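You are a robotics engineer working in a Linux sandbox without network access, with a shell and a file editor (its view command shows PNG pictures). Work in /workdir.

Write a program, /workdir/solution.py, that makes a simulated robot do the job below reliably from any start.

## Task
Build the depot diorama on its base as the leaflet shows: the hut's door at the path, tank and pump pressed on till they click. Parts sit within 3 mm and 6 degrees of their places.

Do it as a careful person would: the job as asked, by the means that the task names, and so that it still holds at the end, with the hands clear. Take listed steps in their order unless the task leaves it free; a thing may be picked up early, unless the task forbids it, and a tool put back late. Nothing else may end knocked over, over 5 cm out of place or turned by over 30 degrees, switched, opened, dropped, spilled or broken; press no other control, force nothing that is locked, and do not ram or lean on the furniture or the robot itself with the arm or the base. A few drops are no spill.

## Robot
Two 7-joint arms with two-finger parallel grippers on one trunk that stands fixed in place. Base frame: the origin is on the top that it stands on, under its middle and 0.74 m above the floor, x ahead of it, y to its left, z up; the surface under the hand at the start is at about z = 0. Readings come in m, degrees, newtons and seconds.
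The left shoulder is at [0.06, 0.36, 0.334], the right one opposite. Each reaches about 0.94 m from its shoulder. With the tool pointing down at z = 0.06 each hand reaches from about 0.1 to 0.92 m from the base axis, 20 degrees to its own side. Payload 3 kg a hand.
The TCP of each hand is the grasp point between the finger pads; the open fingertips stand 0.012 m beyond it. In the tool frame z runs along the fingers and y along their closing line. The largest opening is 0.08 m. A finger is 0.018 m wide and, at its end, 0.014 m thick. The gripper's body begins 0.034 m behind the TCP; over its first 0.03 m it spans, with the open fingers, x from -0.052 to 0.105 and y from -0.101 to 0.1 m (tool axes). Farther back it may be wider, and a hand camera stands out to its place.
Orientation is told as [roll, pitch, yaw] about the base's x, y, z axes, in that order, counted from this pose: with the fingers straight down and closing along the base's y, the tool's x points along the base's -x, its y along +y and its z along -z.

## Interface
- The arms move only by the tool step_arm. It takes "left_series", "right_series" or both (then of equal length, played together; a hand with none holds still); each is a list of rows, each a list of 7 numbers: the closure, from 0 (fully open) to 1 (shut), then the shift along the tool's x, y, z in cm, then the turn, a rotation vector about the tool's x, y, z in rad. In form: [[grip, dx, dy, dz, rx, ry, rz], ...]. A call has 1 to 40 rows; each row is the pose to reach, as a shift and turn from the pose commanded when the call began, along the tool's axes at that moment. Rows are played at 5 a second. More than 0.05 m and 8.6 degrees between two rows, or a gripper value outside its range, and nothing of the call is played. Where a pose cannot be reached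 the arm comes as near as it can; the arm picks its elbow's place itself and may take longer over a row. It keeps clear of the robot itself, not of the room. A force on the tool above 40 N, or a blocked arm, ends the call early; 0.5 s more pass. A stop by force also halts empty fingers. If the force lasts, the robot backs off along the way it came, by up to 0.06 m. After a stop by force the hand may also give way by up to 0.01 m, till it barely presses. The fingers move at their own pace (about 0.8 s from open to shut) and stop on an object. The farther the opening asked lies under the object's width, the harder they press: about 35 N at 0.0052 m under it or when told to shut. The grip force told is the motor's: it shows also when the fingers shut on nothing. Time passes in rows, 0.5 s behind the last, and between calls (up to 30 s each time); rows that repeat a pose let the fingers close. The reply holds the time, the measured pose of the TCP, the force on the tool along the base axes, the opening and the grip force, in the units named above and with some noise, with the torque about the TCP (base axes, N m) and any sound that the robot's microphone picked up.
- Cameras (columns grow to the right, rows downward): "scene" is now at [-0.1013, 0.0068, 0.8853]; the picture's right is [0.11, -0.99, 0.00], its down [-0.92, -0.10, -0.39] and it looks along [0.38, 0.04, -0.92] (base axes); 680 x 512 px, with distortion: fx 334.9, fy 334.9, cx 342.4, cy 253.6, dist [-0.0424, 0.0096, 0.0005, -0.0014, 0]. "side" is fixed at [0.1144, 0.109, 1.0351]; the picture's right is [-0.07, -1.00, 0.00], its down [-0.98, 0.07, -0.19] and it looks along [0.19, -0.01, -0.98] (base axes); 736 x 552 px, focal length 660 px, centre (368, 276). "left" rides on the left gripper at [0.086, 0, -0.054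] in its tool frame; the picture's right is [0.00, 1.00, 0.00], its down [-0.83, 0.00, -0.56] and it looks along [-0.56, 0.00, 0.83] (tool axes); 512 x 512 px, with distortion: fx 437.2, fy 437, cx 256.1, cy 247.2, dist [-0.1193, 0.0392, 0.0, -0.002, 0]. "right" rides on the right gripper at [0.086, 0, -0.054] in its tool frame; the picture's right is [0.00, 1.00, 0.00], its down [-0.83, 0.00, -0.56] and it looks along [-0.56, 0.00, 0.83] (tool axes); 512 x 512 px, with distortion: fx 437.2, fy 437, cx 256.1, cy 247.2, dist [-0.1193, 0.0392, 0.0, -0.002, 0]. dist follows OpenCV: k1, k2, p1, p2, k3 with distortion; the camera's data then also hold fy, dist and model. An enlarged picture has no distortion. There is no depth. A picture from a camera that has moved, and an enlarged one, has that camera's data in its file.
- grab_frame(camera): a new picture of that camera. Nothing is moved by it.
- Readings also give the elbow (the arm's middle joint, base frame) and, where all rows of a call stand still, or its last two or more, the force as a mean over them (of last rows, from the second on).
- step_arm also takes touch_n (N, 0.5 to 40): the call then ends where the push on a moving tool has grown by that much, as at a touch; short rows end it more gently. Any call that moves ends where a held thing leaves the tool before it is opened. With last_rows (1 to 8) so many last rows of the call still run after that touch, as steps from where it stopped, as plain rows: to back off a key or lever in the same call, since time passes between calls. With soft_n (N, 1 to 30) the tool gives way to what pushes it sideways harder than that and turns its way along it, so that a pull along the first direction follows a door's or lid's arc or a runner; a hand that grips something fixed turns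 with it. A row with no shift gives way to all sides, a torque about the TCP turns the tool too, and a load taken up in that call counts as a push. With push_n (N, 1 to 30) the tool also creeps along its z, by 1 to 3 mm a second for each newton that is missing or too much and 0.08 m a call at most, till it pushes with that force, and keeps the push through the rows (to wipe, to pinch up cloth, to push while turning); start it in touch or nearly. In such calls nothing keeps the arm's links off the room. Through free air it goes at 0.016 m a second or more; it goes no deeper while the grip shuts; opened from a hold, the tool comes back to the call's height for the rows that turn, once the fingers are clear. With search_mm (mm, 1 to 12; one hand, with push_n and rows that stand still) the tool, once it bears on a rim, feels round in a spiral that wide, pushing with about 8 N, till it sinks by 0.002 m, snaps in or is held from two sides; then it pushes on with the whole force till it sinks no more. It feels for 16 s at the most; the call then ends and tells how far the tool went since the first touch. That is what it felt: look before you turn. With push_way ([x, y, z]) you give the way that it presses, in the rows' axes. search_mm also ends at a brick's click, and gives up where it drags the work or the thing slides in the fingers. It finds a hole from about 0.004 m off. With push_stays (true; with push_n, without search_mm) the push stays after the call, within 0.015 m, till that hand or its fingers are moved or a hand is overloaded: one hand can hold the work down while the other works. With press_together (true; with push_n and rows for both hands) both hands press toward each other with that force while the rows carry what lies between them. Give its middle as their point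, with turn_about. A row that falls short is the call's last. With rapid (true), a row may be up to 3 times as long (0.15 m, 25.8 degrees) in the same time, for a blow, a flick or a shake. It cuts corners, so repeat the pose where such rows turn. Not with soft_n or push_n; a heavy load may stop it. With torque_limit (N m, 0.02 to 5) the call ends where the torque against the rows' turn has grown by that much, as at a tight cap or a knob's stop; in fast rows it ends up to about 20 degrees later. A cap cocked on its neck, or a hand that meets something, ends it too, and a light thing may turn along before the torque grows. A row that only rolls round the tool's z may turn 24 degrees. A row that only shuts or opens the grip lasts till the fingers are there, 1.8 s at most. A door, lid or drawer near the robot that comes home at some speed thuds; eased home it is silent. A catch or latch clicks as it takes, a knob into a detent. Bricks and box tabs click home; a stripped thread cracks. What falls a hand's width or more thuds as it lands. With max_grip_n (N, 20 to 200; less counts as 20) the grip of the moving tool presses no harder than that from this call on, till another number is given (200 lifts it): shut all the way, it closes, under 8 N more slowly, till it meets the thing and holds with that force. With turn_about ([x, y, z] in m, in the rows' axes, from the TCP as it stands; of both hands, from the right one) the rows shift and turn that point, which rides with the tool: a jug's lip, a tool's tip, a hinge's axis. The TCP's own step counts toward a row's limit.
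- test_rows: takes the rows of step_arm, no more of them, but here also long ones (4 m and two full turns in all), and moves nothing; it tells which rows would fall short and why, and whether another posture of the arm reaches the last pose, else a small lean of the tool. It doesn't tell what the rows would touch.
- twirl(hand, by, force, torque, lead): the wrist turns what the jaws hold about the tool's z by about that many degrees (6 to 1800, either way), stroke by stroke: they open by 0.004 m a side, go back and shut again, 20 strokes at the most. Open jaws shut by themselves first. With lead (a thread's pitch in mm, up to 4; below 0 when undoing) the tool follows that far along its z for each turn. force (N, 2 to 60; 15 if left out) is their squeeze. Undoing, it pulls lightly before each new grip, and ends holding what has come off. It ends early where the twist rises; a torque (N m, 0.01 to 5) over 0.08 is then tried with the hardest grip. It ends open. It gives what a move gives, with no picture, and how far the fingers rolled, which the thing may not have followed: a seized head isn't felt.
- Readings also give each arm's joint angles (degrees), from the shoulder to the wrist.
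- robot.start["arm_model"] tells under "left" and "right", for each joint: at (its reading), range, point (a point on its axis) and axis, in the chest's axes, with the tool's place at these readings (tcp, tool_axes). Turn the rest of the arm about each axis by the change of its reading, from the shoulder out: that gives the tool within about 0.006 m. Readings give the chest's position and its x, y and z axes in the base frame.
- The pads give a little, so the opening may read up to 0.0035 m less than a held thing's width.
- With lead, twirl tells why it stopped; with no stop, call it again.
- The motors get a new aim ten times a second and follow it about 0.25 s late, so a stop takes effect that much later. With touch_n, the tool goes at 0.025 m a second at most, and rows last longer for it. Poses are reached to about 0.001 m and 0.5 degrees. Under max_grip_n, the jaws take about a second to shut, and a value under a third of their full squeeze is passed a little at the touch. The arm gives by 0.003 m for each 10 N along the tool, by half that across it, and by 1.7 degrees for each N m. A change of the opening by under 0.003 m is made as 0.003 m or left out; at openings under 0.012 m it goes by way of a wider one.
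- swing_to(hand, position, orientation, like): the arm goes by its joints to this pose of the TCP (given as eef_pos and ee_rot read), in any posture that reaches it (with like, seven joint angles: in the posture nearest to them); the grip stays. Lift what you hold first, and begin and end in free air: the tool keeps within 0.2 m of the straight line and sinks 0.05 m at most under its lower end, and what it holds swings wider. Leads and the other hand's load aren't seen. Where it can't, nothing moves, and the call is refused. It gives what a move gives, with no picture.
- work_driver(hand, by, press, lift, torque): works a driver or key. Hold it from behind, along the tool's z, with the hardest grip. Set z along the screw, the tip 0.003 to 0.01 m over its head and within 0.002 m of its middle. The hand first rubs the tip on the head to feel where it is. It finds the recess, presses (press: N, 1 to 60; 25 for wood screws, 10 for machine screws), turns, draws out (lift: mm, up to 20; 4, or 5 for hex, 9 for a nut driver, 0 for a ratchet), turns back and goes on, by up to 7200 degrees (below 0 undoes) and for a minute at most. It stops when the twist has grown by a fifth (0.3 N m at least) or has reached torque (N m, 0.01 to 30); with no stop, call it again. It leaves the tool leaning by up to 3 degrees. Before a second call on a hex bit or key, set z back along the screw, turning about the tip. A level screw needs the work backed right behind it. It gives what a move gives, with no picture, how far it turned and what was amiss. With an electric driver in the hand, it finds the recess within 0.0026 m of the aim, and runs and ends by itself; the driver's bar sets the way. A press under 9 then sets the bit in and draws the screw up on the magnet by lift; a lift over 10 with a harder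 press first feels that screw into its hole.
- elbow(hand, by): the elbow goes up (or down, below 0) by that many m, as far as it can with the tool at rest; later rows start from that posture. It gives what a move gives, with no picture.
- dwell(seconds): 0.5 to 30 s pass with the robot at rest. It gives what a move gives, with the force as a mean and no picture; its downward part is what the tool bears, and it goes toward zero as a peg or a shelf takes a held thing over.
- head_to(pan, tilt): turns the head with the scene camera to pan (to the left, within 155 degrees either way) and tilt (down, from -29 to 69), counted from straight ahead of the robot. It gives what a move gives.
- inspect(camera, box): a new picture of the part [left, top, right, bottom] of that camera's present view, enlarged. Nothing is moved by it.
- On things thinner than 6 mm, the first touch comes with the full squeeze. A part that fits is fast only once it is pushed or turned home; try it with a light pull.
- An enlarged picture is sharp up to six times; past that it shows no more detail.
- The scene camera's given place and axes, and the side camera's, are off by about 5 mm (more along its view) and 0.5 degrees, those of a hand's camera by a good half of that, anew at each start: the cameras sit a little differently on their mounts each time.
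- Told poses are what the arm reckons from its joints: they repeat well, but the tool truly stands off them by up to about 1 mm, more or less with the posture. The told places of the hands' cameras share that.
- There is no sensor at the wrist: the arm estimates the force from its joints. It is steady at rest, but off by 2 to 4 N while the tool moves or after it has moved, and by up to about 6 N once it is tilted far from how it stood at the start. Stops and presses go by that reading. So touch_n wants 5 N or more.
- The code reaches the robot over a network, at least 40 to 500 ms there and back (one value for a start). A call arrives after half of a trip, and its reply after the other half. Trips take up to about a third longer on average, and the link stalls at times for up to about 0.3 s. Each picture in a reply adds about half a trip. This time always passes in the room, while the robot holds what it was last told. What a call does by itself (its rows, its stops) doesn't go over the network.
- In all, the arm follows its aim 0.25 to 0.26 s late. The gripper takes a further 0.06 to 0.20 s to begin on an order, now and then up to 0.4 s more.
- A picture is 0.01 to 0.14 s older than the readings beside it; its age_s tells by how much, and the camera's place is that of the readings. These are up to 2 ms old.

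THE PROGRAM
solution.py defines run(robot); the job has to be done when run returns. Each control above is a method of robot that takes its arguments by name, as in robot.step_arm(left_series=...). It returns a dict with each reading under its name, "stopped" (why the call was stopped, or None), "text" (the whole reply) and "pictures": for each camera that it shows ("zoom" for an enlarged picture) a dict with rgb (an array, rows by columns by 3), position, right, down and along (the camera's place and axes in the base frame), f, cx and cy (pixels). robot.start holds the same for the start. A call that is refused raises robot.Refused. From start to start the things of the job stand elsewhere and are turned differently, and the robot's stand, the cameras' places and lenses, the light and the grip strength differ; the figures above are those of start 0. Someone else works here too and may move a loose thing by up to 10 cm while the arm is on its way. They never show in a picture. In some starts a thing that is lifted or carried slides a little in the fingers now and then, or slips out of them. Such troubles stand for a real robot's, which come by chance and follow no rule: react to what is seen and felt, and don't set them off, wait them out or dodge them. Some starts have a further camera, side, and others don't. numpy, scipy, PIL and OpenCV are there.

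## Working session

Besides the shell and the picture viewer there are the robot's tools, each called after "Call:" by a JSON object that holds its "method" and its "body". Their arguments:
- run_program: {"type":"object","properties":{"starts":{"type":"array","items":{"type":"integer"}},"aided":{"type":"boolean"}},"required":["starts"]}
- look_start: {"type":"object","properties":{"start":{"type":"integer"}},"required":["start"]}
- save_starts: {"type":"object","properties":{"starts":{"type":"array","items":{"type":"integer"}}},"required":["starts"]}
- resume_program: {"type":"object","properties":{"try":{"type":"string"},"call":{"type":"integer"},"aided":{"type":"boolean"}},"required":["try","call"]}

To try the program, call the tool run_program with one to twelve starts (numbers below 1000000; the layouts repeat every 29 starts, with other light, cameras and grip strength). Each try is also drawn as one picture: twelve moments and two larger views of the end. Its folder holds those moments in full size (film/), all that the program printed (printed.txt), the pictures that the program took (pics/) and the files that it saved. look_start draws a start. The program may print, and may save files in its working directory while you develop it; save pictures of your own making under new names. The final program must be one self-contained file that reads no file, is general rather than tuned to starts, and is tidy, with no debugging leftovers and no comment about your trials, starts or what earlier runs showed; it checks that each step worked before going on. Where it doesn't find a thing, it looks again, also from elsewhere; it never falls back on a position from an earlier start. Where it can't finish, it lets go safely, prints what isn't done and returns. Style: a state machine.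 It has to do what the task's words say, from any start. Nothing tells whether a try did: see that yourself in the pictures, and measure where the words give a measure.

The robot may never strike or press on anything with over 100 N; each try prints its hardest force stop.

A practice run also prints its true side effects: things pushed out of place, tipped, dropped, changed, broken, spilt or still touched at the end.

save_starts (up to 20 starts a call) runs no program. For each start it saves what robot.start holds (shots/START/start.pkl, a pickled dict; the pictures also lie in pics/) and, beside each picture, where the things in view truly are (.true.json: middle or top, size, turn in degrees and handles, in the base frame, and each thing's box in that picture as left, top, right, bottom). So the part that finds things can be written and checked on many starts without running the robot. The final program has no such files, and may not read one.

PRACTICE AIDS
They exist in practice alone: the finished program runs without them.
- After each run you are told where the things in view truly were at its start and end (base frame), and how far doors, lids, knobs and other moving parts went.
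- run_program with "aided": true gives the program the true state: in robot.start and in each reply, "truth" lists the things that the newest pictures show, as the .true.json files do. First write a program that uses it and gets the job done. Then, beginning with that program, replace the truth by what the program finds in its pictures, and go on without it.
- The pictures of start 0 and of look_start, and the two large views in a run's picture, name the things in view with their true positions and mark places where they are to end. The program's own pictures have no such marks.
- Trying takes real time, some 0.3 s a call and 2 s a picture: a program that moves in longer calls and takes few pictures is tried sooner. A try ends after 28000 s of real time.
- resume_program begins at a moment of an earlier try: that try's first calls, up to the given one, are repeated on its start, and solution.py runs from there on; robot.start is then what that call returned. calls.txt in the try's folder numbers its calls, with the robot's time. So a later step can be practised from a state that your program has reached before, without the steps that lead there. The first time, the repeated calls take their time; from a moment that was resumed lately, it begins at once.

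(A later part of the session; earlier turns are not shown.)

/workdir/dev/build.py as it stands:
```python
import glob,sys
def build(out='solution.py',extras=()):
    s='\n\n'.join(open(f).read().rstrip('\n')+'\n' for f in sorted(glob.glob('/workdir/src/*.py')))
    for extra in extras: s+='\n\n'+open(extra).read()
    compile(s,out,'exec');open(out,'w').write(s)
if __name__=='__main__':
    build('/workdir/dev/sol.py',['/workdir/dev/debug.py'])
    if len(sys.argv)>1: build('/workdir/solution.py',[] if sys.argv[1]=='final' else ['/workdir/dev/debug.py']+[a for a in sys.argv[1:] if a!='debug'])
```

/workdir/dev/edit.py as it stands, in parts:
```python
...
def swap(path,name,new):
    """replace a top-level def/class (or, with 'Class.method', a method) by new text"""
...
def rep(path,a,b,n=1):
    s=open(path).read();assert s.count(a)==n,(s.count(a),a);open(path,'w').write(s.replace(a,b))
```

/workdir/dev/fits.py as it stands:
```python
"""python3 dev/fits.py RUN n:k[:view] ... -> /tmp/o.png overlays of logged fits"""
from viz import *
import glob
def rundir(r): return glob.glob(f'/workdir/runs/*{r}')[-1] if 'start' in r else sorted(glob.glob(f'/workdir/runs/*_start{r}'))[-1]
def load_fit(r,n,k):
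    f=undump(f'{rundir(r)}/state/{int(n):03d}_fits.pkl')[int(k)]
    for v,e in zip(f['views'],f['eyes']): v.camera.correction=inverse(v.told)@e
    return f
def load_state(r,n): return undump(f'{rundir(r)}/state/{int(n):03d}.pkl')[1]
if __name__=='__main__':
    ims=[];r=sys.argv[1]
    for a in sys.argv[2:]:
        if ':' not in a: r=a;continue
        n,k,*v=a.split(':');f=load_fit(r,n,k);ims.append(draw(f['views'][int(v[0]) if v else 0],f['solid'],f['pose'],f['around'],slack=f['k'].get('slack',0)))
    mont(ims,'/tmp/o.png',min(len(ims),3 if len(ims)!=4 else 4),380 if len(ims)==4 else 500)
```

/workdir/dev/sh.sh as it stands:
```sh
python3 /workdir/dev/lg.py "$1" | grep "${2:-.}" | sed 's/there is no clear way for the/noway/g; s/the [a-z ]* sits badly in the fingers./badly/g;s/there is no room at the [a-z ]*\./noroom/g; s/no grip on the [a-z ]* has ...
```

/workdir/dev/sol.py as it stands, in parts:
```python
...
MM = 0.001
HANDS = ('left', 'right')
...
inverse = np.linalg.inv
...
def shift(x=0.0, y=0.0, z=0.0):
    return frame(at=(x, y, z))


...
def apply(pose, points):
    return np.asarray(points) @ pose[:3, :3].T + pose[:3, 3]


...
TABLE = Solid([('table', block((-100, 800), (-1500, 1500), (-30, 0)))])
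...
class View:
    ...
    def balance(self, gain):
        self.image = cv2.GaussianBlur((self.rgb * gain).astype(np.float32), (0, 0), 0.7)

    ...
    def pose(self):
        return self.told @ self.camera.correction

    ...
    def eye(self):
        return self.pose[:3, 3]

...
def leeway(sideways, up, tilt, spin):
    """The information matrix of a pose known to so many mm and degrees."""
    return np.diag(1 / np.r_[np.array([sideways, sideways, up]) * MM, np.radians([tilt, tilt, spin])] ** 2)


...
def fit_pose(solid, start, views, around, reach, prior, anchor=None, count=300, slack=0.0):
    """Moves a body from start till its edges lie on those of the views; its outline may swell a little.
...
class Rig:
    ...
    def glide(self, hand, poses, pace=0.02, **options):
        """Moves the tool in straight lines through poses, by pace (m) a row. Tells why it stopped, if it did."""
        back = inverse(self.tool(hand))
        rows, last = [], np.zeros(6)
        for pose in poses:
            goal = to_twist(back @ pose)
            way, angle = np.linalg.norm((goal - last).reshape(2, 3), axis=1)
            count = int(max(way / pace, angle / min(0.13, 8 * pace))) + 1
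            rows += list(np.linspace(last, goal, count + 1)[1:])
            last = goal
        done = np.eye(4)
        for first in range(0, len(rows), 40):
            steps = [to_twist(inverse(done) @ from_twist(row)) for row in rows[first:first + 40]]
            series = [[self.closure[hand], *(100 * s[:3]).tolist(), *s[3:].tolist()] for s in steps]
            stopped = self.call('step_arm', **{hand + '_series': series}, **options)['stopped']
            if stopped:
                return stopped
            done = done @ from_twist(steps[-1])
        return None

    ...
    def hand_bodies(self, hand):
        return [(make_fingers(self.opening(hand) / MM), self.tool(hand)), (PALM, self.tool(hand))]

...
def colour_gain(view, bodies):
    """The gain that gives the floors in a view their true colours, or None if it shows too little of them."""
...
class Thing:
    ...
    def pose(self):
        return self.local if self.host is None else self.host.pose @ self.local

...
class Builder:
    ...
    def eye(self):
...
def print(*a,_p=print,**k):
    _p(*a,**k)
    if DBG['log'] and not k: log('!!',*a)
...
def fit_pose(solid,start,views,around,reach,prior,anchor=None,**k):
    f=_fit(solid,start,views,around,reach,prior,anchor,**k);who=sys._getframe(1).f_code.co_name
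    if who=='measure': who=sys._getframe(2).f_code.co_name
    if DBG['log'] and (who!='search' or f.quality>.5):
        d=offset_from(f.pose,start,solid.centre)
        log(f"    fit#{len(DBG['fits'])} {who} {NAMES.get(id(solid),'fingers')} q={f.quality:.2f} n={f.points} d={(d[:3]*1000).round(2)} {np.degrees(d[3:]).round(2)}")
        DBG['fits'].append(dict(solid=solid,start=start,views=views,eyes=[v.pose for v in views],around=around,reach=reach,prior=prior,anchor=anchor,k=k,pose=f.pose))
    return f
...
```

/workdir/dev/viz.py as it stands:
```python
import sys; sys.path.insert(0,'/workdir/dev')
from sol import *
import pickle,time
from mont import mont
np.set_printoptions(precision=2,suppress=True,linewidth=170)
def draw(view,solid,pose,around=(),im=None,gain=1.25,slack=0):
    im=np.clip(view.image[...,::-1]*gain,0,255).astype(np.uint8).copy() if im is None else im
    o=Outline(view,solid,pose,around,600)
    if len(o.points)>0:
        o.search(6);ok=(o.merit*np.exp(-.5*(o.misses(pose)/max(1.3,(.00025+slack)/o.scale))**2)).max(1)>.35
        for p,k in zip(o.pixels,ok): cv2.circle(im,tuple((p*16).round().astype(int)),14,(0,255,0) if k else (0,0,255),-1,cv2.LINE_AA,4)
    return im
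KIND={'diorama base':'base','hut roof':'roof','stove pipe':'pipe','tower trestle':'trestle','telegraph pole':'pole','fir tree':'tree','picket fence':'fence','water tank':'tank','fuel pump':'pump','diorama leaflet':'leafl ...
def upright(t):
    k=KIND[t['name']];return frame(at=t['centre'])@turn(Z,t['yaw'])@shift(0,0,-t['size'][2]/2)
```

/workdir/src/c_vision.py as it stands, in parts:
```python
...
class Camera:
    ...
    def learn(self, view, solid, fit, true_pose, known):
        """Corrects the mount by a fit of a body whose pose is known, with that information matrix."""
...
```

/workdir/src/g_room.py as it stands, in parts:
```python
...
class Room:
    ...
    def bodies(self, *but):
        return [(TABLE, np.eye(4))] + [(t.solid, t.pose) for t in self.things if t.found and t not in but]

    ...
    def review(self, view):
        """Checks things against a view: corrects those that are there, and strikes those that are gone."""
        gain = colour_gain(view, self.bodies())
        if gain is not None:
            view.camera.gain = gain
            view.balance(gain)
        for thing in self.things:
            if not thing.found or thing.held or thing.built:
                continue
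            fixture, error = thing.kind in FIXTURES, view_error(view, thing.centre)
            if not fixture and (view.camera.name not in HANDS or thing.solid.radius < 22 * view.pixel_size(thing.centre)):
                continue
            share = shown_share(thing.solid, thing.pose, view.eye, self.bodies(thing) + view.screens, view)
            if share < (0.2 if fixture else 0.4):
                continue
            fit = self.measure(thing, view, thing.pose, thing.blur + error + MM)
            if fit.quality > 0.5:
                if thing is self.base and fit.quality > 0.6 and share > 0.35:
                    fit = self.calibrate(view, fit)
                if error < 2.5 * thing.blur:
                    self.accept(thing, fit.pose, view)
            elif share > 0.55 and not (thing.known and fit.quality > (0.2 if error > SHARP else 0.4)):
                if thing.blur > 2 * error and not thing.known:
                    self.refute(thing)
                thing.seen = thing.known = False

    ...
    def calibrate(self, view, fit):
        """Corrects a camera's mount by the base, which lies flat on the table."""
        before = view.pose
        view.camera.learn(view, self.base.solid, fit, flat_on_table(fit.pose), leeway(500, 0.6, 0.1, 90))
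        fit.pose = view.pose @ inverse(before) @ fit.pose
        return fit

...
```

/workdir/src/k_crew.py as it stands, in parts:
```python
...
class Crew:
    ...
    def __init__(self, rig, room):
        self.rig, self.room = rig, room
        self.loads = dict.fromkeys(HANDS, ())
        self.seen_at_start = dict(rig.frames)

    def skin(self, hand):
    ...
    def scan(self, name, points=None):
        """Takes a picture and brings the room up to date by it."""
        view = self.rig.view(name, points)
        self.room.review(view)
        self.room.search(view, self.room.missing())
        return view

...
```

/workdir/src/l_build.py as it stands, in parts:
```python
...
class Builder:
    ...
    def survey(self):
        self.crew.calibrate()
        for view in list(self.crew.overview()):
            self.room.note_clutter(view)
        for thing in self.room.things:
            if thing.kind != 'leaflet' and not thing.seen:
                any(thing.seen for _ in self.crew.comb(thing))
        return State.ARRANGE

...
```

Call:
{"method": "run_program", "body": {"starts": [16,17,18,19,20,21]}}

```text
start 16: the program ran to its end; ended at 922 s after 547 calls; force stops 0; side effects: none; picture: runs/024_start16/film.png
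truly, at the start (base frame, m): diorama base middle [0.377, 0.103, 0.034], turned -101.0 degrees; door wall middle [0.404, 0.364, 0.036], turned -95.0 degrees; window wall middle [0.507, 0.355, 0.036], turned -95.0 degrees; end wall middle [0.352, 0.368, 0.036], turned -95.0 degrees; end wall middle [0.456, 0.359, 0.036], turned -95.0 degrees; hut roof middle [0.12, 0.163, 0.024], turned 47.0 degrees; stove pipe middle [0.442, -0.187, 0.029], turned 110.0 degrees; tower trestle middle [0.122, 0.004, 0.048], turned -50.0 degrees; telegraph pole middle [0.463, -0.121, 0.078], turned -95.0 degrees; fir tree middle [0.502, -0.326, 0.063], turned -38.0 degrees; picket fence middle [0.219, -0.114, 0.033], turned -95.0 degrees; picket fence middle [0.279, -0.119, 0.033], turned -95.0 degrees; water tank middle [0.326, -0.228, 0.029], turned -166.0 degrees; fuel pump middle [0.26, -0.223, 0.017], turned 152.0 degrees; diorama leaflet middle [0.634, 0.095, 0.133], turned -96.0 degrees; nose case middle [0.403, -0.472, 0.024], turned -95.0 degrees
truly, at the end (base frame, m): diorama base middle [0.374, 0.103, 0.034], turned -101.0 degrees; door wall middle [0.393, 0.163, 0.052], turned 79.0 degrees; window wall middle [0.46, 0.15, 0.052], turned -101.0 degrees; end wall middle [0.436, 0.205, 0.052], turned 169.0 degrees; end wall middle [0.418, 0.107, 0.052], turned 169.0 degrees; hut roof middle [0.427, 0.157, 0.097], turned -101.0 degrees; stove pipe middle [0.427, 0.157, 0.128], turned 156.0 degrees; tower trestle middle [0.417, 0.032, 0.058], turned -11.0 degrees; telegraph pole middle [0.362, 0.223, 0.08], turned -100.0 degrees; fir tree middle [0.349, 0.002, 0.073], turned -18.0 degrees; picket fence middle [0.293, 0.116, 0.035], turned -101.0 degrees; picket fence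 middle [0.276, 0.028, 0.035], turned -101.0 degrees; water tank middle [0.417, 0.032, 0.115], turned 178.0 degrees; fuel pump middle [0.341, 0.081, 0.05], turned -157.0 degrees
Could not line it up with its seat: the end wall may have slid in the fingers.
solution.py:2542: UserWarning: Gimbal lock detected. Setting third angle to zero since it is not possible to uniquely determine all angles.
  self.state = self.advance()
The diorama is built.

start 17: the program ran to its end; ended at 803 s after 506 calls; force stops 0; side effects: none; picture: runs/024_start17/film.png
truly, at the start (base frame, m): diorama base middle [0.402, 0.193, 0.034], turned -105.0 degrees; door wall middle [0.37, 0.482, 0.036], turned -92.0 degrees; window wall middle [0.474, 0.479, 0.036], turned -92.0 degrees; end wall middle [0.318, 0.484, 0.036], turned -92.0 degrees; end wall middle [0.422, 0.481, 0.036], turned -92.0 degrees; hut roof middle [0.224, 0.473, 0.032], turned -7.0 degrees; stove pipe middle [0.189, 0.16, 0.006], turned 102.0 degrees; tower trestle middle [0.537, -0.189, 0.048], turned -115.0 degrees; telegraph pole middle [0.488, -0.028, 0.078], turned -95.0 degrees; fir tree middle [0.129, 0.071, 0.063], turned -107.0 degrees; picket fence middle [0.244, -0.019, 0.033], turned -95.0 degrees; picket fence middle [0.304, -0.025, 0.033], turned -95.0 degrees; water tank middle [0.344, -0.089, 0.029], turned 11.0 degrees; fuel pump middle [0.27, -0.201, 0.009], turned 81.0 degrees; diorama leaflet middle [0.646, 0.115, 0.133], turned -95.0 degrees; yard parts board middle [0.362, -0.068, 0.012], turned -95.0 degrees
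truly, at the end (base frame, m): diorama base middle [0.402, 0.193, 0.034], turned -105.0 degrees; door wall middle [0.426, 0.251, 0.052], turned -105.0 degrees; window wall middle [0.491, 0.234, 0.052], turned -105.0 degrees; end wall middle [0.471, 0.291, 0.052], turned 165.0 degrees; end wall middle [0.446, 0.194, 0.052], turned -15.0 degrees; hut roof middle [0.459, 0.242, 0.097], turned -105.0 degrees; stove pipe middle [0.459, 0.242, 0.128], turned 162.0 degrees; tower trestle middle [0.441, 0.119, 0.058], turned -105.0 degrees; telegraph pole middle [0.399, 0.314, 0.08], turned -104.0 degrees; fir tree middle [0.37, 0.094, 0.073], turned 61.0 degrees; picket fence middle [0.323, 0.212, 0.035], turned 75.0 degrees; picket fence middle [0.3, 0.125, 0.035], turned -105.0 degrees; water tank middle [0.441, 0.119, 0.115], turned 12.0 degrees; fuel pump middle [0.368, 0.173, 0.05], turned -143.0 degrees
Could not go to the part and check that it is still there: the tank has been moved.
solution.py:2542: UserWarning: Gimbal lock detected. Setting third angle to zero since it is not possible to uniquely determine all angles.
  self.state = self.advance()
The diorama is built.

start 18: the program ran to its end; ended at 2870 s after 1412 calls; force stops 0; side effects: none; picture: runs/024_start18/film.png
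truly, at the start (base frame, m): diorama base middle [0.376, 0.297, 0.034], turned -88.0 degrees; door wall middle [0.317, 0.556, 0.036], turned -94.0 degrees; window wall middle [0.42, 0.55, 0.036], turned -94.0 degrees; end wall middle [0.265, 0.56, 0.036], turned -94.0 degrees; end wall middle [0.368, 0.553, 0.036], turned -94.0 degrees; stove pipe middle [0.314, -0.118, 0.006], turned -169.0 degrees; tower trestle middle [0.462, -0.113, 0.048], turned -13.0 degrees; telegraph pole middle [0.455, 0.087, 0.078], turned -88.0 degrees; fir tree middle [0.546, 0.013, 0.063], turned 61.0 degrees; picket fence middle [0.212, 0.064, 0.033], turned -88.0 degrees; picket fence middle [0.272, 0.066, 0.033], turned -88.0 degrees; water tank middle [0.325, 0.067, 0.029], turned 137.0 degrees; fuel pump middle [0.241, -0.038, 0.017], turned -109.0 degrees; hut parts board middle [0.295, 0.558, 0.011], turned -94.0 degrees; diorama leaflet middle [0.612, 0.279, 0.133], turned -89.0 degrees; yard parts board middle [0.335, 0.03, 0.012], turned -88.0 degrees
truly, at the end (base frame, m): diorama base middle [0.375, 0.296, 0.034], turned -87.0 degrees; door wall middle [0.38, 0.359, 0.052], turned 93.0 degrees; window wall middle [0.447, 0.362, 0.052], turned 93.0 degrees; end wall middle [0.411, 0.41, 0.052], turned -177.0 degrees; end wall middle [0.417, 0.311, 0.052], turned -177.0 degrees; hut roof middle [0.413, 0.36, 0.097], turned 93.0 degrees; stove pipe middle [0.413, 0.36, 0.128], turned 72.0 degrees; tower trestle middle [0.434, 0.237, 0.058], turned 93.0 degrees; telegraph pole middle [0.122, 0.151, 0.07], turned -44.0 degrees; fir tree middle [0.374, 0.192, 0.073], turned -38.0 degrees; picket fence middle [0.293, 0.291, 0.035], turned -87.0 degrees; picket fence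 middle [0.298, 0.2, 0.035], turned -87.0 degrees; water tank middle [0.434, 0.237, 0.115], turned 160.0 degrees; fuel pump middle [0.348, 0.267, 0.05], turned 29.0 degrees
Could not go to the part and check that it is still there: the tank has been moved.
Could not see whether it still sits in the fingers as it was gripped: the base is not where it was.
Could not ease it in and push it home: the tree does not go in.
Could not line it up with its seat: the base is not where it was.
Could not ease it in and push it home: the tree does not go in.
Could not ease it in and push it home: the tree does not go in.
Could not ease it in and push it home: the tree does not go in.
Could not ease it in and push it home: the pole does not go in.
Could not see that it is in before letting go: the pole is not in its seat.
Could not ease it in and push it home: the pole does not go in.
Could not see that it is in before letting go: the pole is not in its seat.
Could not see that it is in before letting go: the pole is not in its seat.
Could not ease it in and push it home: the pole does not go in.
Could not line it up with its seat: the base is not where it was.
Could not ease it in and push it home: the fence does not go in.
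Could not ease it in and push it home: the pole does not go in.
Could not ease it in and push it home: the pole does not go in.
Could not ease it in and push it home: the pole does not go in.
Could not ease it in and push it home: the pole does not go in.
Could not see that it is in before letting go: the pole is not in its seat.
Could not ease it in and push it home: the pole does not go in.
Could not ease it in and push it home: the pole does not go in.
Could not ease it in and push it home: the pole does not go in.
Could not see that it is in before letting go: the pole is not in its seat.
Could not ease it in and push it home: the pole does not go in.
Could not ease it in and push it home: the pole does not go in.
Could not ease it in and push it home: the pole does not go in.
Could not ease it in and push it home: the pole does not go in.
Could not ease it in and push it home: the pole does not go in.
Could not line it up with its seat: the base is not where it was.
Could not ease it in and push it home: the pole does not go in.
Could not ease it in and push it home: the pole does not go in.
Could not ease it in and push it home: the pole does not go in.
Could not see that it is in before letting go: the pole is not in its seat.
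Not done: pole.

start 19: the program ran to its end; ended at 1125 s after 612 calls; force stops 0; side effects: none; picture: runs/024_start19/film.png
truly, at the start (base frame, m): diorama base middle [0.342, 0.028, 0.034], turned 170.0 degrees; door wall middle [0.391, 0.25, 0.036], turned -97.0 degrees; window wall middle [0.494, 0.238, 0.036], turned -97.0 degrees; end wall middle [0.339, 0.256, 0.036], turned -97.0 degrees; end wall middle [0.442, 0.244, 0.036], turned -97.0 degrees; hut roof middle [0.12, 0.172, 0.024], turned 114.0 degrees; stove pipe middle [0.456, -0.432, 0.006], turned 167.0 degrees; tower trestle middle [0.106, -0.164, 0.048], turned -167.0 degrees; telegraph pole middle [0.461, -0.23, 0.078], turned -95.0 degrees; fir tree middle [0.619, -0.343, 0.063], turned -148.0 degrees; picket fence middle [0.217, -0.221, 0.033], turned -95.0 degrees; picket fence middle [0.276, -0.226, 0.033], turned -95.0 degrees; water tank middle [0.413, -0.213, 0.029], turned -168.0 degrees; fuel pump middle [0.203, -0.143, 0.009], turned 125.0 degrees; diorama leaflet middle [0.624, -0.031, 0.133], turned -95.0 degrees; yard parts board middle [0.335, -0.27, 0.012], turned -95.0 degrees
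truly, at the end (base frame, m): diorama base middle [0.343, 0.028, 0.034], turned 170.0 degrees; door wall middle [0.402, 0.008, 0.052], turned 170.0 degrees; window wall middle [0.39, -0.058, 0.052], turned 170.0 degrees; end wall middle [0.445, -0.034, 0.052], turned 80.0 degrees; end wall middle [0.347, -0.016, 0.052], turned -100.0 degrees; hut roof middle [0.395, -0.025, 0.097], turned 170.0 degrees; stove pipe middle [0.396, -0.024, 0.128], turned -151.0 degrees; tower trestle middle [0.271, -0.016, 0.058], turned -101.0 degrees; telegraph pole middle [0.463, 0.04, 0.08], turned 170.0 degrees; fir tree middle [0.241, 0.052, 0.073], turned 59.0 degrees; picket fence middle [0.356, 0.108, 0.035], turned -10.0 degrees; picket fence middle [0.267, 0.125, 0.035], turned 170.0 degrees; water tank middle [0.271, -0.016, 0.115], turned 98.0 degrees; fuel pump middle [0.32, 0.06, 0.05], turned 90.0 degrees
Could not see that it sits in its place: there is no clear way for the right arm.
Could not see that it sits in its place: there is no clear way for the right arm.
Could not see that it sits in its place: there is no clear way for the right arm.
Could not see that it sits in its place: there is no clear way for the right arm.
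Could not see the part and the base from near by: there is no clear way for the right arm.
Could not see the part and the base from near by: there is no clear way for the right arm.
Could not see the part and the base from near by: there is no clear way for the right arm.
Could not see the part and the base from near by: there is no clear way for the right arm.
Could not go to the part and check that it is still there: there is no clear way for the right arm.
Could not go to the part and check that it is still there: there is no clear way for the right arm.
Could not bring it to its goal: stopped in row 9 (right hand): the held thing left the tool; the commanded pose is now the measured one.
Could not see that it sits in its place: there is no clear way for the right arm.
Could not see that it sits in its place: there is no clear way for the right arm.
Could not see that it sits in its place: there is no clear way for the right arm.
Could not see that it sits in its place: there is no clear way for the right arm.
Could not go to the part and check that it is still there: the fence has been moved.
The diorama is built.

start 20: the program ran to its end; ended at 845 s after 540 calls; force stops 0; side effects: none; picture: runs/024_start20/film.png
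truly, at the start (base frame, m): diorama base middle [0.393, 0.053, 0.034], turned -100.0 degrees; door wall middle [0.314, 0.33, 0.036], turned -89.0 degrees; window wall middle [0.418, 0.333, 0.036], turned -89.0 degrees; end wall middle [0.262, 0.329, 0.036], turned -89.0 degrees; end wall middle [0.366, 0.332, 0.036], turned -89.0 degrees; hut roof middle [0.587, 0.371, 0.024], turned -82.0 degrees; stove pipe middle [0.146, -0.231, 0.006], turned 105.0 degrees; tower trestle middle [0.254, -0.334, 0.026], turned -102.0 degrees; telegraph pole middle [0.49, -0.163, 0.078], turned -90.0 degrees; fir tree middle [0.638, -0.25, 0.063], turned -107.0 degrees; picket fence middle [0.246, -0.176, 0.033], turned -90.0 degrees; picket fence middle [0.306, -0.177, 0.033], turned -90.0 degrees; water tank middle [0.371, -0.276, 0.029], turned -73.0 degrees; fuel pump middle [0.342, -0.181, 0.017], turned -39.0 degrees; diorama leaflet middle [0.64, 0.028, 0.133], turned -90.0 degrees; propeller middle [0.357, -0.44, 0.016], turned 0.0 degrees
truly, at the end (base frame, m): diorama base middle [0.394, 0.053, 0.034], turned -100.0 degrees; door wall middle [0.412, 0.113, 0.052], turned -100.0 degrees; window wall middle [0.479, 0.101, 0.052], turned -100.0 degrees; end wall middle [0.454, 0.156, 0.052], turned 170.0 degrees; end wall middle [0.437, 0.058, 0.052], turned -10.0 degrees; hut roof middle [0.446, 0.106, 0.097], turned 80.0 degrees; stove pipe middle [0.446, 0.106, 0.128], turned -53.0 degrees; tower trestle middle [0.438, -0.018, 0.058], turned -100.0 degrees; telegraph pole middle [0.379, 0.173, 0.08], turned -100.0 degrees; fir tree middle [0.37, -0.049, 0.073], turned 21.0 degrees; picket fence middle [0.312, 0.064, 0.035], turned -100.0 degrees; picket fence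 middle [0.297, -0.024, 0.035], turned -100.0 degrees; water tank middle [0.438, -0.018, 0.115], turned 151.0 degrees; fuel pump middle [0.361, 0.03, 0.05], turned 159.0 degrees
The diorama is built.

start 21: the program ran to its end; ended at 945 s after 573 calls; force stops 0; side effects: none; picture: runs/024_start21/film.png
truly, at the start (base frame, m): diorama base middle [0.359, 0.07, 0.034], turned 87.0 degrees; door wall middle [0.333, 0.326, 0.036], turned -88.0 degrees; window wall middle [0.437, 0.329, 0.036], turned -88.0 degrees; end wall middle [0.281, 0.325, 0.036], turned -88.0 degrees; end wall middle [0.385, 0.328, 0.036], turned -88.0 degrees; hut roof middle [0.134, -0.025, 0.024], turned -164.0 degrees; stove pipe middle [0.425, -0.366, 0.006], turned -130.0 degrees; tower trestle middle [0.113, -0.152, 0.048], turned 42.0 degrees; telegraph pole middle [0.481, -0.139, 0.078], turned -87.0 degrees; fir tree middle [0.583, -0.228, 0.063], turned -135.0 degrees; picket fence middle [0.238, -0.164, 0.033], turned -87.0 degrees; picket fence middle [0.298, -0.161, 0.033], turned -87.0 degrees; water tank middle [0.401, -0.193, 0.029], turned -74.0 degrees; fuel pump middle [0.275, -0.19, 0.017], turned 73.0 degrees; diorama leaflet middle [0.624, 0.068, 0.133], turned -86.0 degrees; nose case middle [0.468, -0.495, 0.024], turned -87.0 degrees
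truly, at the end (base frame, m): diorama base middle [0.359, 0.07, 0.034], turned 87.0 degrees; door wall middle [0.348, 0.009, 0.052], turned -93.0 degrees; window wall middle [0.28, 0.012, 0.052], turned -93.0 degrees; end wall middle [0.311, -0.04, 0.052], turned 177.0 degrees; end wall middle [0.316, 0.06, 0.052], turned 177.0 degrees; hut roof middle [0.313, 0.009, 0.097], turned 87.0 degrees; stove pipe middle [0.313, 0.009, 0.128], turned -35.0 degrees; tower trestle middle [0.306, 0.135, 0.058], turned 177.0 degrees; telegraph pole middle [0.387, -0.048, 0.08], turned -93.0 degrees; fir tree middle [0.37, 0.173, 0.073], turned -67.0 degrees; picket fence middle [0.441, 0.067, 0.035], turned -93.0 degrees; picket fence middle [0.446, 0.158, 0.035], turned -93.0 degrees; water tank middle [0.306, 0.135, 0.115], turned -42.0 degrees; fuel pump middle [0.388, 0.096, 0.05], turned -112.0 degrees
Could not bring it to its goal: stopped (right hand): the held thing left the tool; the commanded pose is now the measured one.
Could not grip it and lift it: the trestle did not come up.
Could not see whether it still sits in the fingers as it was gripped: the trestle has slipped out.
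Could not go to the part and check that it is still there: the pole has been moved.
The diorama is built.
```

```bash
cd /workdir; W=420 sh dev/sh.sh 18 | sed 's/the [a-z]* does not go in./NOGO/g; s/the pole is not in its seat./NOTIN/g' | cut -c1-420
```

```text
[4] t=34 LOCATE: l0.3/1/0 sf0.1  [0.2 0.1 0.2] 
[15] t=82 LOCATE: l1.7/23/23 sf-0.5  [0.2 -0.1 0.6] 
[26] t=130 LOCATE: l0.5/8/8 sf-0.2  [0.2 0.1 0.4] 
[37] t=171 LOCATE: l2.1/15/15 sf-0.8  [0.4 -0.2 0.5] 
[48] t=209 LOCATE: l3.6/53/53 sf-0.4  [1. 0.5 0.4] 
[59] t=254 LOCATE: r3.5/5/30 W[63][0. 1. -1.1] W[66][-9.7 -1. 2.4] OFFER[69] l1.8/38/8 W[75][-7.4 -0. 7.] sf-0.8  [0.4 -0. 0.8] 
[83] t=390 LOCATE: r0.2/0/0 W[89][-2.5 0.1 6.5] sf-1.0  [0. -0.6 0.5] 
[97] t=466 LOCATE: r0.6/0/0 ![99]moved l0.3/0/0 sf0.2  [0.5 -0.2 0.4] 
[112] t=519 LOCATE: l5.8/26/23 W[118][-1.1 0. 0.5] OFFER[121] r2.5/68/22 W[125][-0.6 -1.3 0.6] W[128][-0.7 -1.5 0.4] S sf-0.5  [0.2 -0.2 0.3] 
[136] t=646 LOCATE: r0.3/1/0 W[140][-4.3 2.9 -2.1] W[143][-1. 1.9 -1.9] ![145]nobase W[149][-0.8 -0.5 0.4] S ![153]NOGO sf21.9 W[157][-5.9 -0.8 5.7] ![160]nobase W[164][-4.4 -0.2 3.9] S ![168]NOGO sf15.6 W[172][-8.5 0.6 -1.] S ![176]NOGO sf19.7 W[180][2.5 0.3 2.1] S ![184]NOGO sf19.1 R[188] W[188][4.7 -0.7 3.9] sf1.8 VERIFY[193] W[193][-4
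[197] t=1040 LOCATE: r1.1/15/15 W[201][0. 0. -0.] W[204][-7.7 0.7 -0.3] S ![208]NOGO sf12.2 W[212][-8.5 -0.1 1.8] sf7.3 VERIFY[217] ![217]NOTIN W[217][-0.4 -0.8 -5.7] W[221][-0.7 -0.1 -0.2] S ![225]NOGO sf11.8 W[229][-6.7 -0.5 1.2] S sf7.4 VERIFY[234] ![234]NOTIN W[234][12.3 0.2 -5.6] W[238][-7.6 0.2 6.2] sf8.5 VERIFY[243] ![243]the
[267] t=1425 LOCATE: r2.3/0/0 W[271][-0.4 0.3 0.3] W[274][0.7 -0.4 -0.1] S ![278]NOGO sf14.2 W[282][0.6 -0.1 1.1] S sf-0.5  [0.2 0.1 0.6] 
[290] t=1570 LOCATE: r1.2/15/15 W[294][-55.2 2.9 -38.7] W[297][56.6 -2.5 37.] REST[300] r1.1/15/15 W[305][-4.1 0.2 -1.8] W[308][-7.8 -0.1 -2.9] S ![312]NOGO sf13.8 W[316][-6.1 0.7 -1.5] S ![320]NOGO sf12.5 W[324][0.6 -0.2 -0.] S ![328]NOGO sf11.8 W[332][-6.7 -0.3 -3.3] S ![336]NOGO sf11.8 W[340][-2.1 0. 0.8] sf2.4 VERIFY[345] ![345]the po
[354] t=1950 LOCATE: r3.0/10/7 W[358][0.4 -3.9 -1.7] S sf1.0  [0.3 0. 0.4] 
[366] t=2017 LOCATE: r0.9/7/7 W[370][2.8 0.9 0.5] W[373][-8.5 -0.7 -0.6] S ![377]NOGO sf15.7 W[381][4.4 0.2 -0.1] S ![385]NOGO sf14.0 W[389][9. 0.4 -3.7] S ![393]NOGO sf16.2 W[397][9.1 0.6 -2.4] S sf5.1 VERIFY[402] ![402]NOTIN W[402][3.6 1.1 2.8] W[406][6.4 0.1 -1.3] S ![410]NOGO sf11.7 W[414][2.5 -0.2 -1.4] S ![418
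[435] t=2429 LOCATE: r1.2/16/15 W[439][0. 0.1 0.] W[442][-7.6 0.2 -3.2] S ![446]NOGO sf14.6 W[450][-7.7 0.4 -1.3] S ![454]NOGO sf12.7 W[458][-6.8 0.3 -2.6] ![461]nobase W[465][-0.9 0. -0.7] S ![469]NOGO sf11.6 W[473][-5.4 0. -2.6] S ![477]NOGO sf4.7 W[481][-0.4 0.4 -0.9] S ![485]NOGO sf11.0 W[489][-3.6 -0.2 -1.5] S sf3
[503] t=2829 INSPECT:
[505] t=2860 INSPECT:
[506] t=2860 FINISH: ![506]pole.
```

```bash
cd /workdir; sed -n '1,6p' runs/024_start18/log.txt | cut -c1-130; sed -n '/^\[200\]/,/^\[210\]/p' runs/024_start18/log.txt | sed 's/ T\[[^]]*\]//; s/step_arm//; s/stopped in row//; s/  */ /g' | grep -v "swing_to\|q=0.[0-2]" | cut -c1-110 | awk '/fit_held/{c++; if(c>4) next} !/fit_held/{c=0} {print}'
```

```text
[1] SURVEY  call=0 t=0 cpu=1
    fit#0 calibrate fingers q=0.57 n=300 d=[0.92 0.91 3.39] [-0.03  0.05 -0.09]
    fit#1 calibrate fingers q=0.24 n=335 d=[-1.25 -3.7  -0.14] [-0.09  0.03 -0.02]
  1 swing_to  r [523.6  -5.1 383.2] F[ 0.2  0.7 -1.5] o80.0 dq0  
  2 swing_to  r [ 502.1 -291.7  469. ] F[1.2 0.  0. ] o80.0 dq2  
  3 swing_to  r [ 331.8 -459.1  547.8] F[1.1 0.2 0.3] o80.0 dq0  
[200] GRASP pole call=577 t=1044 cpu=174
 578 r [455.46 97.04 169.72] F[0.1 0.6 1.1] o19.2 rows3 
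 579 {'touch_n': 7} r [455.56 86.84 130.12] F[1.5 0.3 0.9] o19.2 rows9 
 580 r [455.56 86.84 130.02] F[1.2 0.2 1.2] o6.8 rows3 
 581 {'touch_n': 25} r [456.26 86.74 165.42] F[ 1.1 -1.6 -0.8] o6.8 rows8 
 582 grab_frame {'camera': 'right'} 
 fit#0 fit_held pole q=0.38 n=332 d=[2.46 0.25 0.21] [-0.06 -2.27 -1.78]
[201] WITNESS pole call=582 t=1052 cpu=174
 583 grab_frame {'camera': 'right'} 
 fit#0 fit_held pole q=0.39 n=342 d=[0.1 0.03 0.02] [-0.01 0.11 -0.59]
 fit#1 fit_held pole q=0.36 n=356 d=[ 0.41 -1.31 2.46] [ 0.08 0.45 10.22]
 fit#2 fit_held pole q=0.35 n=374 d=[ 0.48 2.65 -1.19] [0.94 0.38 9.59]
 fit#3 fit_held pole q=0.35 n=344 d=[ 0.25 -3.16 -0.93] [-1.78 0.11 -0.79]
 witness [-0.05 -0.22 -0.04]mm [-0.26 0.01 0.55]deg foot [ 0. 0. -0.]
[202] CARRY pole call=583 t=1052 cpu=192
 move seat right cost 0.9 lean 15/15 w9.0 open19 grip [ 1.44 0.68 122.21] rpy[ 177.88 -14.51 -176.99]
[203] EYE pole call=587 t=1078 cpu=192
 588 grab_frame {'camera': 'right'} 
 fit#0 fit_held pole q=0.39 n=339 d=[-0.13 -0.21 0.07] [ 0.01 0.04 -0.63]
[204] WITNESS pole call=588 t=1078 cpu=192
 589 grab_frame {'camera': 'right'} 
 592 inspect {'camera': 'left', 'box': [138, 103, 372, 337]} {'2.14 times; it has an f, cx and cy of its own':
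 fit#0 side_views fingers q=0.65 n=235 d=[-1.24 -1.15 -0.74] [-0.03 0.05 -0.03]
 fit#1 fit_held pole q=0.51 n=614 d=[ 0.49 -4.26 0.3 ] [-3.54 -0.06 0.94]
 fit#2 fit_held pole q=0.51 n=608 d=[ 0.36 -4.64 0.35] [-2.91 -0.26 -0.14]
 fit#3 fit_held pole q=0.48 n=603 d=[ 0.2 -6.7 -0.76] [-3.22 -0.15 2.92]
 fit#4 fit_held pole q=0.50 n=617 d=[-0.21 1.1 1.94] [-2.8 -0.3 -0.42]
 witness [-6.21 -3. -0.06]mm [-1.04 -0.64 -2.86]deg foot [-7.7 0.7 -0.3]
[205] CARRY pole call=592 t=1084 cpu=198
 move seat right cost 0.9 lean 15/15 w14.7 open19 grip [ -4.83 3.72 123.74] rpy[ 179.64 -15.21 -179.29]
[206] EYE pole call=595 t=1096 cpu=198
 596 grab_frame {'camera': 'right'} 
 fit#0 fit_held pole q=0.61 n=301 d=[-0.11 -0.11 0.04] [-0.07 -0.04 -0.11]
 fit#1 fit_held pole q=0.65 n=323 d=[-0.06 4.03 0.13] [2.88 0.03 0.03]
 fit#2 fit_held pole q=0.76 n=329 d=[-0.06 3.76 4.07] [ 1.14 -0.05 0.11]
 fit#3 follow base q=0.33 n=331 d=[-2.25 0.7 0.09] [-0.09 0.01 0.08]
[207] AIM pole call=596 t=1096 cpu=199
 597 {'touch_n': 9} r [343.73 416.38 155.98] F[2.1 0.2 0.3] o6.8 rows4 
 598 grab_frame {'camera': 'right'} 
 599 inspect {'camera': 'right', 'box': [186, 198, 313, 325]} {'4.01 times; it has an f, cx and cy of its own'
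 fit#0 fit_held pole q=0.70 n=564 d=[ 0.1 -0.21 0.04] [-0.19 -0.15 -0.21]
 fit#1 fit_held pole q=0.77 n=621 d=[-0.08 4.53 -2.23] [2.03 0.03 0.11]
 600 {'touch_n': 9} r [344.65 416.78 150.61] F[2.3 0.2 1.6] o6.8 rows3 
 601 {'touch_n': 9} r [344.36 416.39 150.3 ] F[ 1.2 -0.1 0.3] o6.8 rows3 
 602 {'touch_n': 9} r [343.95 416.19 151.7 ] F[0.7 1.1 1. ] o6.8 rows3 
[208] INSERT pole call=602 t=1103 cpu=199
 603 {'touch_n': 6} r [343.95 416.39 147.01] F[ 1.5 -0.4 0.4] o6.8 rows7 7 (right hand): touch 
 604 {'push_n': 12, 'search_mm': 2} r [345.74 417.78 146.3 ] F[ 0.5 -1.5 7.7] o6.8 rows5 {'the right tool went
 605 r [344.95 417.88 146.2 ] F[1. 0.1 5.6] o6.8 rows1 
!! Could not ease it in and push it home: the pole does not go in.
 shortfall 12.2
[209] RECOVER pole call=605 t=1123 cpu=199
 606 {'touch_n': 25} r [344.65 414.99 183.11] F[ 1.1 0.3 -0.5] o6.8 rows9 
[210] CARRY pole call=606 t=1126 cpu=199
```

```bash
cd /workdir; grep -H "calibrate fingers" runs/0*/log.txt | sed 's/runs.//; s/.log.txt.*q=/ /; s/ n=.*//' | tr '\n' ' '; sed -n '/^class Camera/,/^class View/p' src/c_vision.py; cd dev; rm -f /tmp/o.png; python3 fits.py 18 1:0 1:1; python3 -c "
import cv2;im=cv2.imread('/tmp/o.png');cv2.imwrite('/tmp/o.png',cv2.resize(im,None,fx=.8,fy=.8,interpolation=cv2.INTER_AREA))"
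```

```text
011_start3 0.49 011_start3 0.64 013_start3 0.51 013_start3 0.66 015_start3 0.51 015_start3 0.66 016_start3 0.51 016_start3 0.66 017_start0 0.64 017_start0 0.60 017_start1 0.63 017_start1 0.69 018_start11 0.58 018_start11 0.56 018_start12 0.24 018_start12 0.50 018_start13 0.63 018_start13 0.68 018_start14 0.15 018_start14 0.67 018_start5 0.50 018_start5 0.64 018_start7 0.57 018_start7 0.69 019_start11 0.60 019_start11 0.59 019_start12 0.25 019_start12 0.53 019_start13 0.66 019_start13 0.71 019_start14 0.16 019_start14 0.70 020_start11 0.60 020_start11 0.59 020_start12 0.25 020_start12 0.53 020_start13 0.66 020_start13 0.71 020_start2 0.71 020_start2 0.19 020_start4 0.67 020_start4 0.67 020_start6 0.36 020_start6 0.72 021_start10 0.71 021_start10 0.68 021_start15 0.58 021_start15 0.61 021_start8 0.71 021_start8 0.63 021_start9 0.42 021_start9 0.68 024_start16 0.64 024_start16 0.70 024_start17 0.67 024_start17 0.64 024_start18 0.57 024_start18 0.24 024_start19 0.34 024_start19 0.71 024_start20 0.73 024_start20 0.73 024_start21 0.66 024_start21 0.67 class Camera:
    """What has been learnt of a camera: how it sits on its mount, and its colour cast."""

    def __init__(self, name):
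        self.name, self.correction, self.gain = name, np.eye(4), np.ones(3)
        self.doubt = np.linalg.inv(leeway(3, 4, 0.25, 0.25) if name in HANDS else leeway(5, 8, 0.5, 0.5))

    def learn(self, view, solid, fit, true_pose, known):
        """Corrects the mount by a fit of a body whose pose is known, with that information matrix."""
        rot, lever = view.pose[:3, :3], apply(fit.pose, solid.centre) - view.eye
        slopes = np.block([[rot, np.cross(rot.T, lever).T], [np.zeros((3, 3)), rot]])
        noise = 4 * np.linalg.inv(fit.information + leeway(50, 50, 20, 20)) + np.linalg.inv(known)
        trust = self.doubt @ slopes.T @ np.linalg.inv(slopes @ self.doubt @ slopes.T + noise)
        self.correction = self.correction @ from_twist(-trust @ offset_from(fit.pose, true_pose, solid.centre))
        self.doubt = self.doubt - trust @ slopes @ self.doubt


class View:
```

View /tmp/o.png

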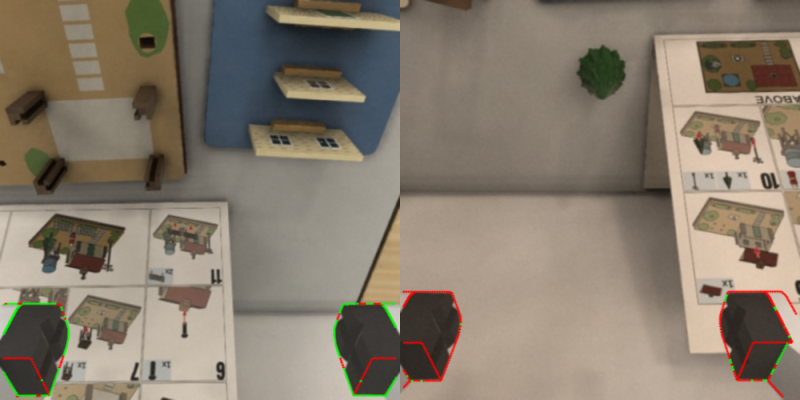

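```bash
cd /workdir/dev; cat > tmp1.py <<'E'
from fits import *
for r,k in (('024_start18',1),('024_start19',0),('020_start2',1),('020_start12',0),('020_start6',0),('021_start9',0),('024_start18',0),('024_start20',0)):
    f=load_fit(r,1,k);v=f['views'][0];o=[]
    for bal in (0,1):
        v.balance(np.ones(3))
        if bal:
            g=colour_gain(v,[(TABLE,np.eye(4))])
            if g is None: continue
            v.balance(g)
        R=[]
        for d in (-8,-4,0,4,8):
            p=shift(*v.pose[:3,2]*d*MM)@f['start']
            for reach in (7,2):
                ft=fit_pose(f['solid'],p,[v],f['around'],reach*MM,leeway(4,4,.3,.3),f['start']);p=ft.pose
            R.append((round(ft.quality,2),(apply(inverse(v.pose),p[:3,3])-apply(inverse(v.pose),f['start'][:3,3]))*1000))
        o.append(f"{[float(x[0]) for x in R]} {max(R,key=lambda x:x[0])[1].round(1)}")
    print(r,k,*o)
E
python3 tmp1.py
```

```text
024_start18 1 [0.24, 0.24, 0.24, 0.24, 0.24] [-3.7 -1.1 -0.6] [0.68, 0.68, 0.68, 0.68, 0.68] [-3.7 -1.1 -0.6]
024_start19 0 [0.34, 0.34, 0.34, 0.34, 0.34] [-0.3  0.4 -4. ] [0.65, 0.65, 0.65, 0.65, 0.2] [-0.3  0.4 -4. ]
020_start2 1 [0.19, 0.19, 0.19, 0.19, 0.19] [0.5 1.1 0.3] [0.68, 0.68, 0.68, 0.68, 0.68] [0.5 1.1 0.4]
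020_start12 0 [0.25, 0.25, 0.25, 0.25, 0.25] [-0.8  0.6  0.6] [0.67, 0.67, 0.67, 0.67, 0.67] [-0.8  0.6  0.6]
020_start6 0 [0.36, 0.36, 0.36, 0.36, 0.36] [-1.2  2.6 -0.1] [0.69, 0.69, 0.69, 0.69, 0.27] [-1.2  2.6 -0.1]
021_start9 0 [0.42, 0.42, 0.42, 0.42, 0.42] [-0.6  0.   2.7] [0.68, 0.68, 0.68, 0.68, 0.68] [-0.6  0.   2.7]
024_start18 0 [0.57, 0.57, 0.57, 0.57, 0.21] [ 0.9  2.7 -2.3] [0.72, 0.71, 0.72, 0.71, 0.27] [ 0.9  2.7 -2.3]
024_start20 0 [0.73, 0.73, 0.73, 0.73, 0.26] [2.  2.9 0.7] [0.75, 0.75, 0.75, 0.75, 0.28] [2.  2.9 0.7]
```

```bash
cd /workdir; cat > dev/tmp0.py <<'E'
from edit import *
K='/workdir/src/k_crew.py';G='/workdir/src/g_room.py';L='/workdir/src/l_build.py';C='/workdir/src/c_vision.py'
swap(K,'Crew.calibrate','''    def calibrate(self, hand, view):
        """Finds how a hand's camera sits, from the empty fingers in its view."""
        (fingers, tool), palm = self.rig.hand_bodies(hand)
        view = copy.copy(view)
        view.screens = []
        fit = fit_pose(fingers, tool, [view], [palm], 7 * MM, leeway(3, 3, 0.3, 0.3))
        if fit.quality > 0.45:
            view.camera.learn(view, fingers, fit, tool, leeway(0.3, 0.3, 2, 2))
            self.uncalibrated.remove(hand)
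''')
rep(K,"        self.seen_at_start = dict(rig.frames)\n","        self.uncalibrated = set(HANDS)\n")
rep(K,"        self.room.review(view)\n","""        gain = colour_gain(view, self.room.bodies())
        if gain is not None:
            view.camera.gain = gain
            view.balance(gain)
        if name in self.uncalibrated and not self.loads[name]:
            self.calibrate(name, view)
        self.room.review(view)
""")
rep(G,"""        gain = colour_gain(view, self.bodies())
        if gain is not None:
            view.camera.gain = gain
            view.balance(gain)
""","")
rep(L,"        self.crew.calibrate()\n","")
E
python3 dev/tmp0.py; python3 dev/build.py;  W=300 sh dev/sh.sh 19 '!\['; grep -n -m1 -B16 "no clear way" runs/024_start19/log.txt | grep -v "fit#" | sed 's/ T\[[^]]*\]//; s/  */ /g' | cut -c1-330 | tail -9
```

```text
[59] t=277 LOCATE: r4.8/11/75 W[65][1. 0. -0.2] sf-1.6 VERIFY[70] W[70][0.9 0.1 1.2] ![72]noway right arm.  [0.5 0. 0.9] unfelt ![74]noway right arm.  [0.5 0. 0.9] unfelt ![76]noway right arm.  [0.5 0. 0.8] unfelt ![78]noway right arm.  [0.5 0. 1.1] unfelt
[81] t=366 LOCATE: ![81]noway right arm. ![83]noway right arm. ![85]noway right arm. ![87]noway right arm.
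[90] t=366 LOCATE: l1.0/1/0 ![92]noway right arm. l1.0/1/0 ![96]noway right arm. r1.1/1/0 W[104][-2.5 0. 1.7] sf-1.1  [0.4 -0.2 0.9] 
[151] t=701 LOCATE: r1.5/15/15 ![155]stopped in row 9 (right hand): the held thing left the tool; r1.8/22/22 W[163][0.1 -0.4 0.] sf-0.4  [0.1 0.6 0.2] 
[196] t=915 LOCATE: l3.0/23/22 sf-2.3 VERIFY[204] W[204][0.1 0. -1.] ![206]noway right arm.  [0.2 0.4 0.4] unfelt ![208]noway right arm.  [0.3 -0.1 0.4] unfelt ![210]noway right arm.  [0.3 -0.3 0.5] unfelt ![212]noway right arm.  [0.3 -0.2 0.4] unfelt
[215] t=981 LOCATE: r3.6/7/7 ![217]moved l3.5/29/30 W[225][-4.9 -0.1 10.7] sf-0.4  [0.1 0.3 0.2] 
[236] t=1119 FINISH: ![236]!! The diorama is built.
678- witness [ 0.24 0.16 -0.06]mm [-0.03 2.18 0.14]deg foot [0.9 0.1 1.2]
679-[71] RELEASE pipe call=210 t=358 cpu=58
680- 211 step_arm r [397.5 -17.91 142.63] F[ 1.6 -0.1 0.3] o28.6 rows3 
681- 212 step_arm r [408.6 38.99 157.83] F[ 1.5 0.2 -2.1] o28.6 rows8 
682- on seat [-0.19 1.76 -0.74]mm [ 1.7 1.99 -89.93]deg [ 0.9 -0.8 2.4] False
683-[72] CHECK pipe call=212 t=366 cpu=58
684- 213 grab_frame {'camera': 'right'} 
689:!! Could not see that it sits in its place: there is no clear way for the right arm.
```

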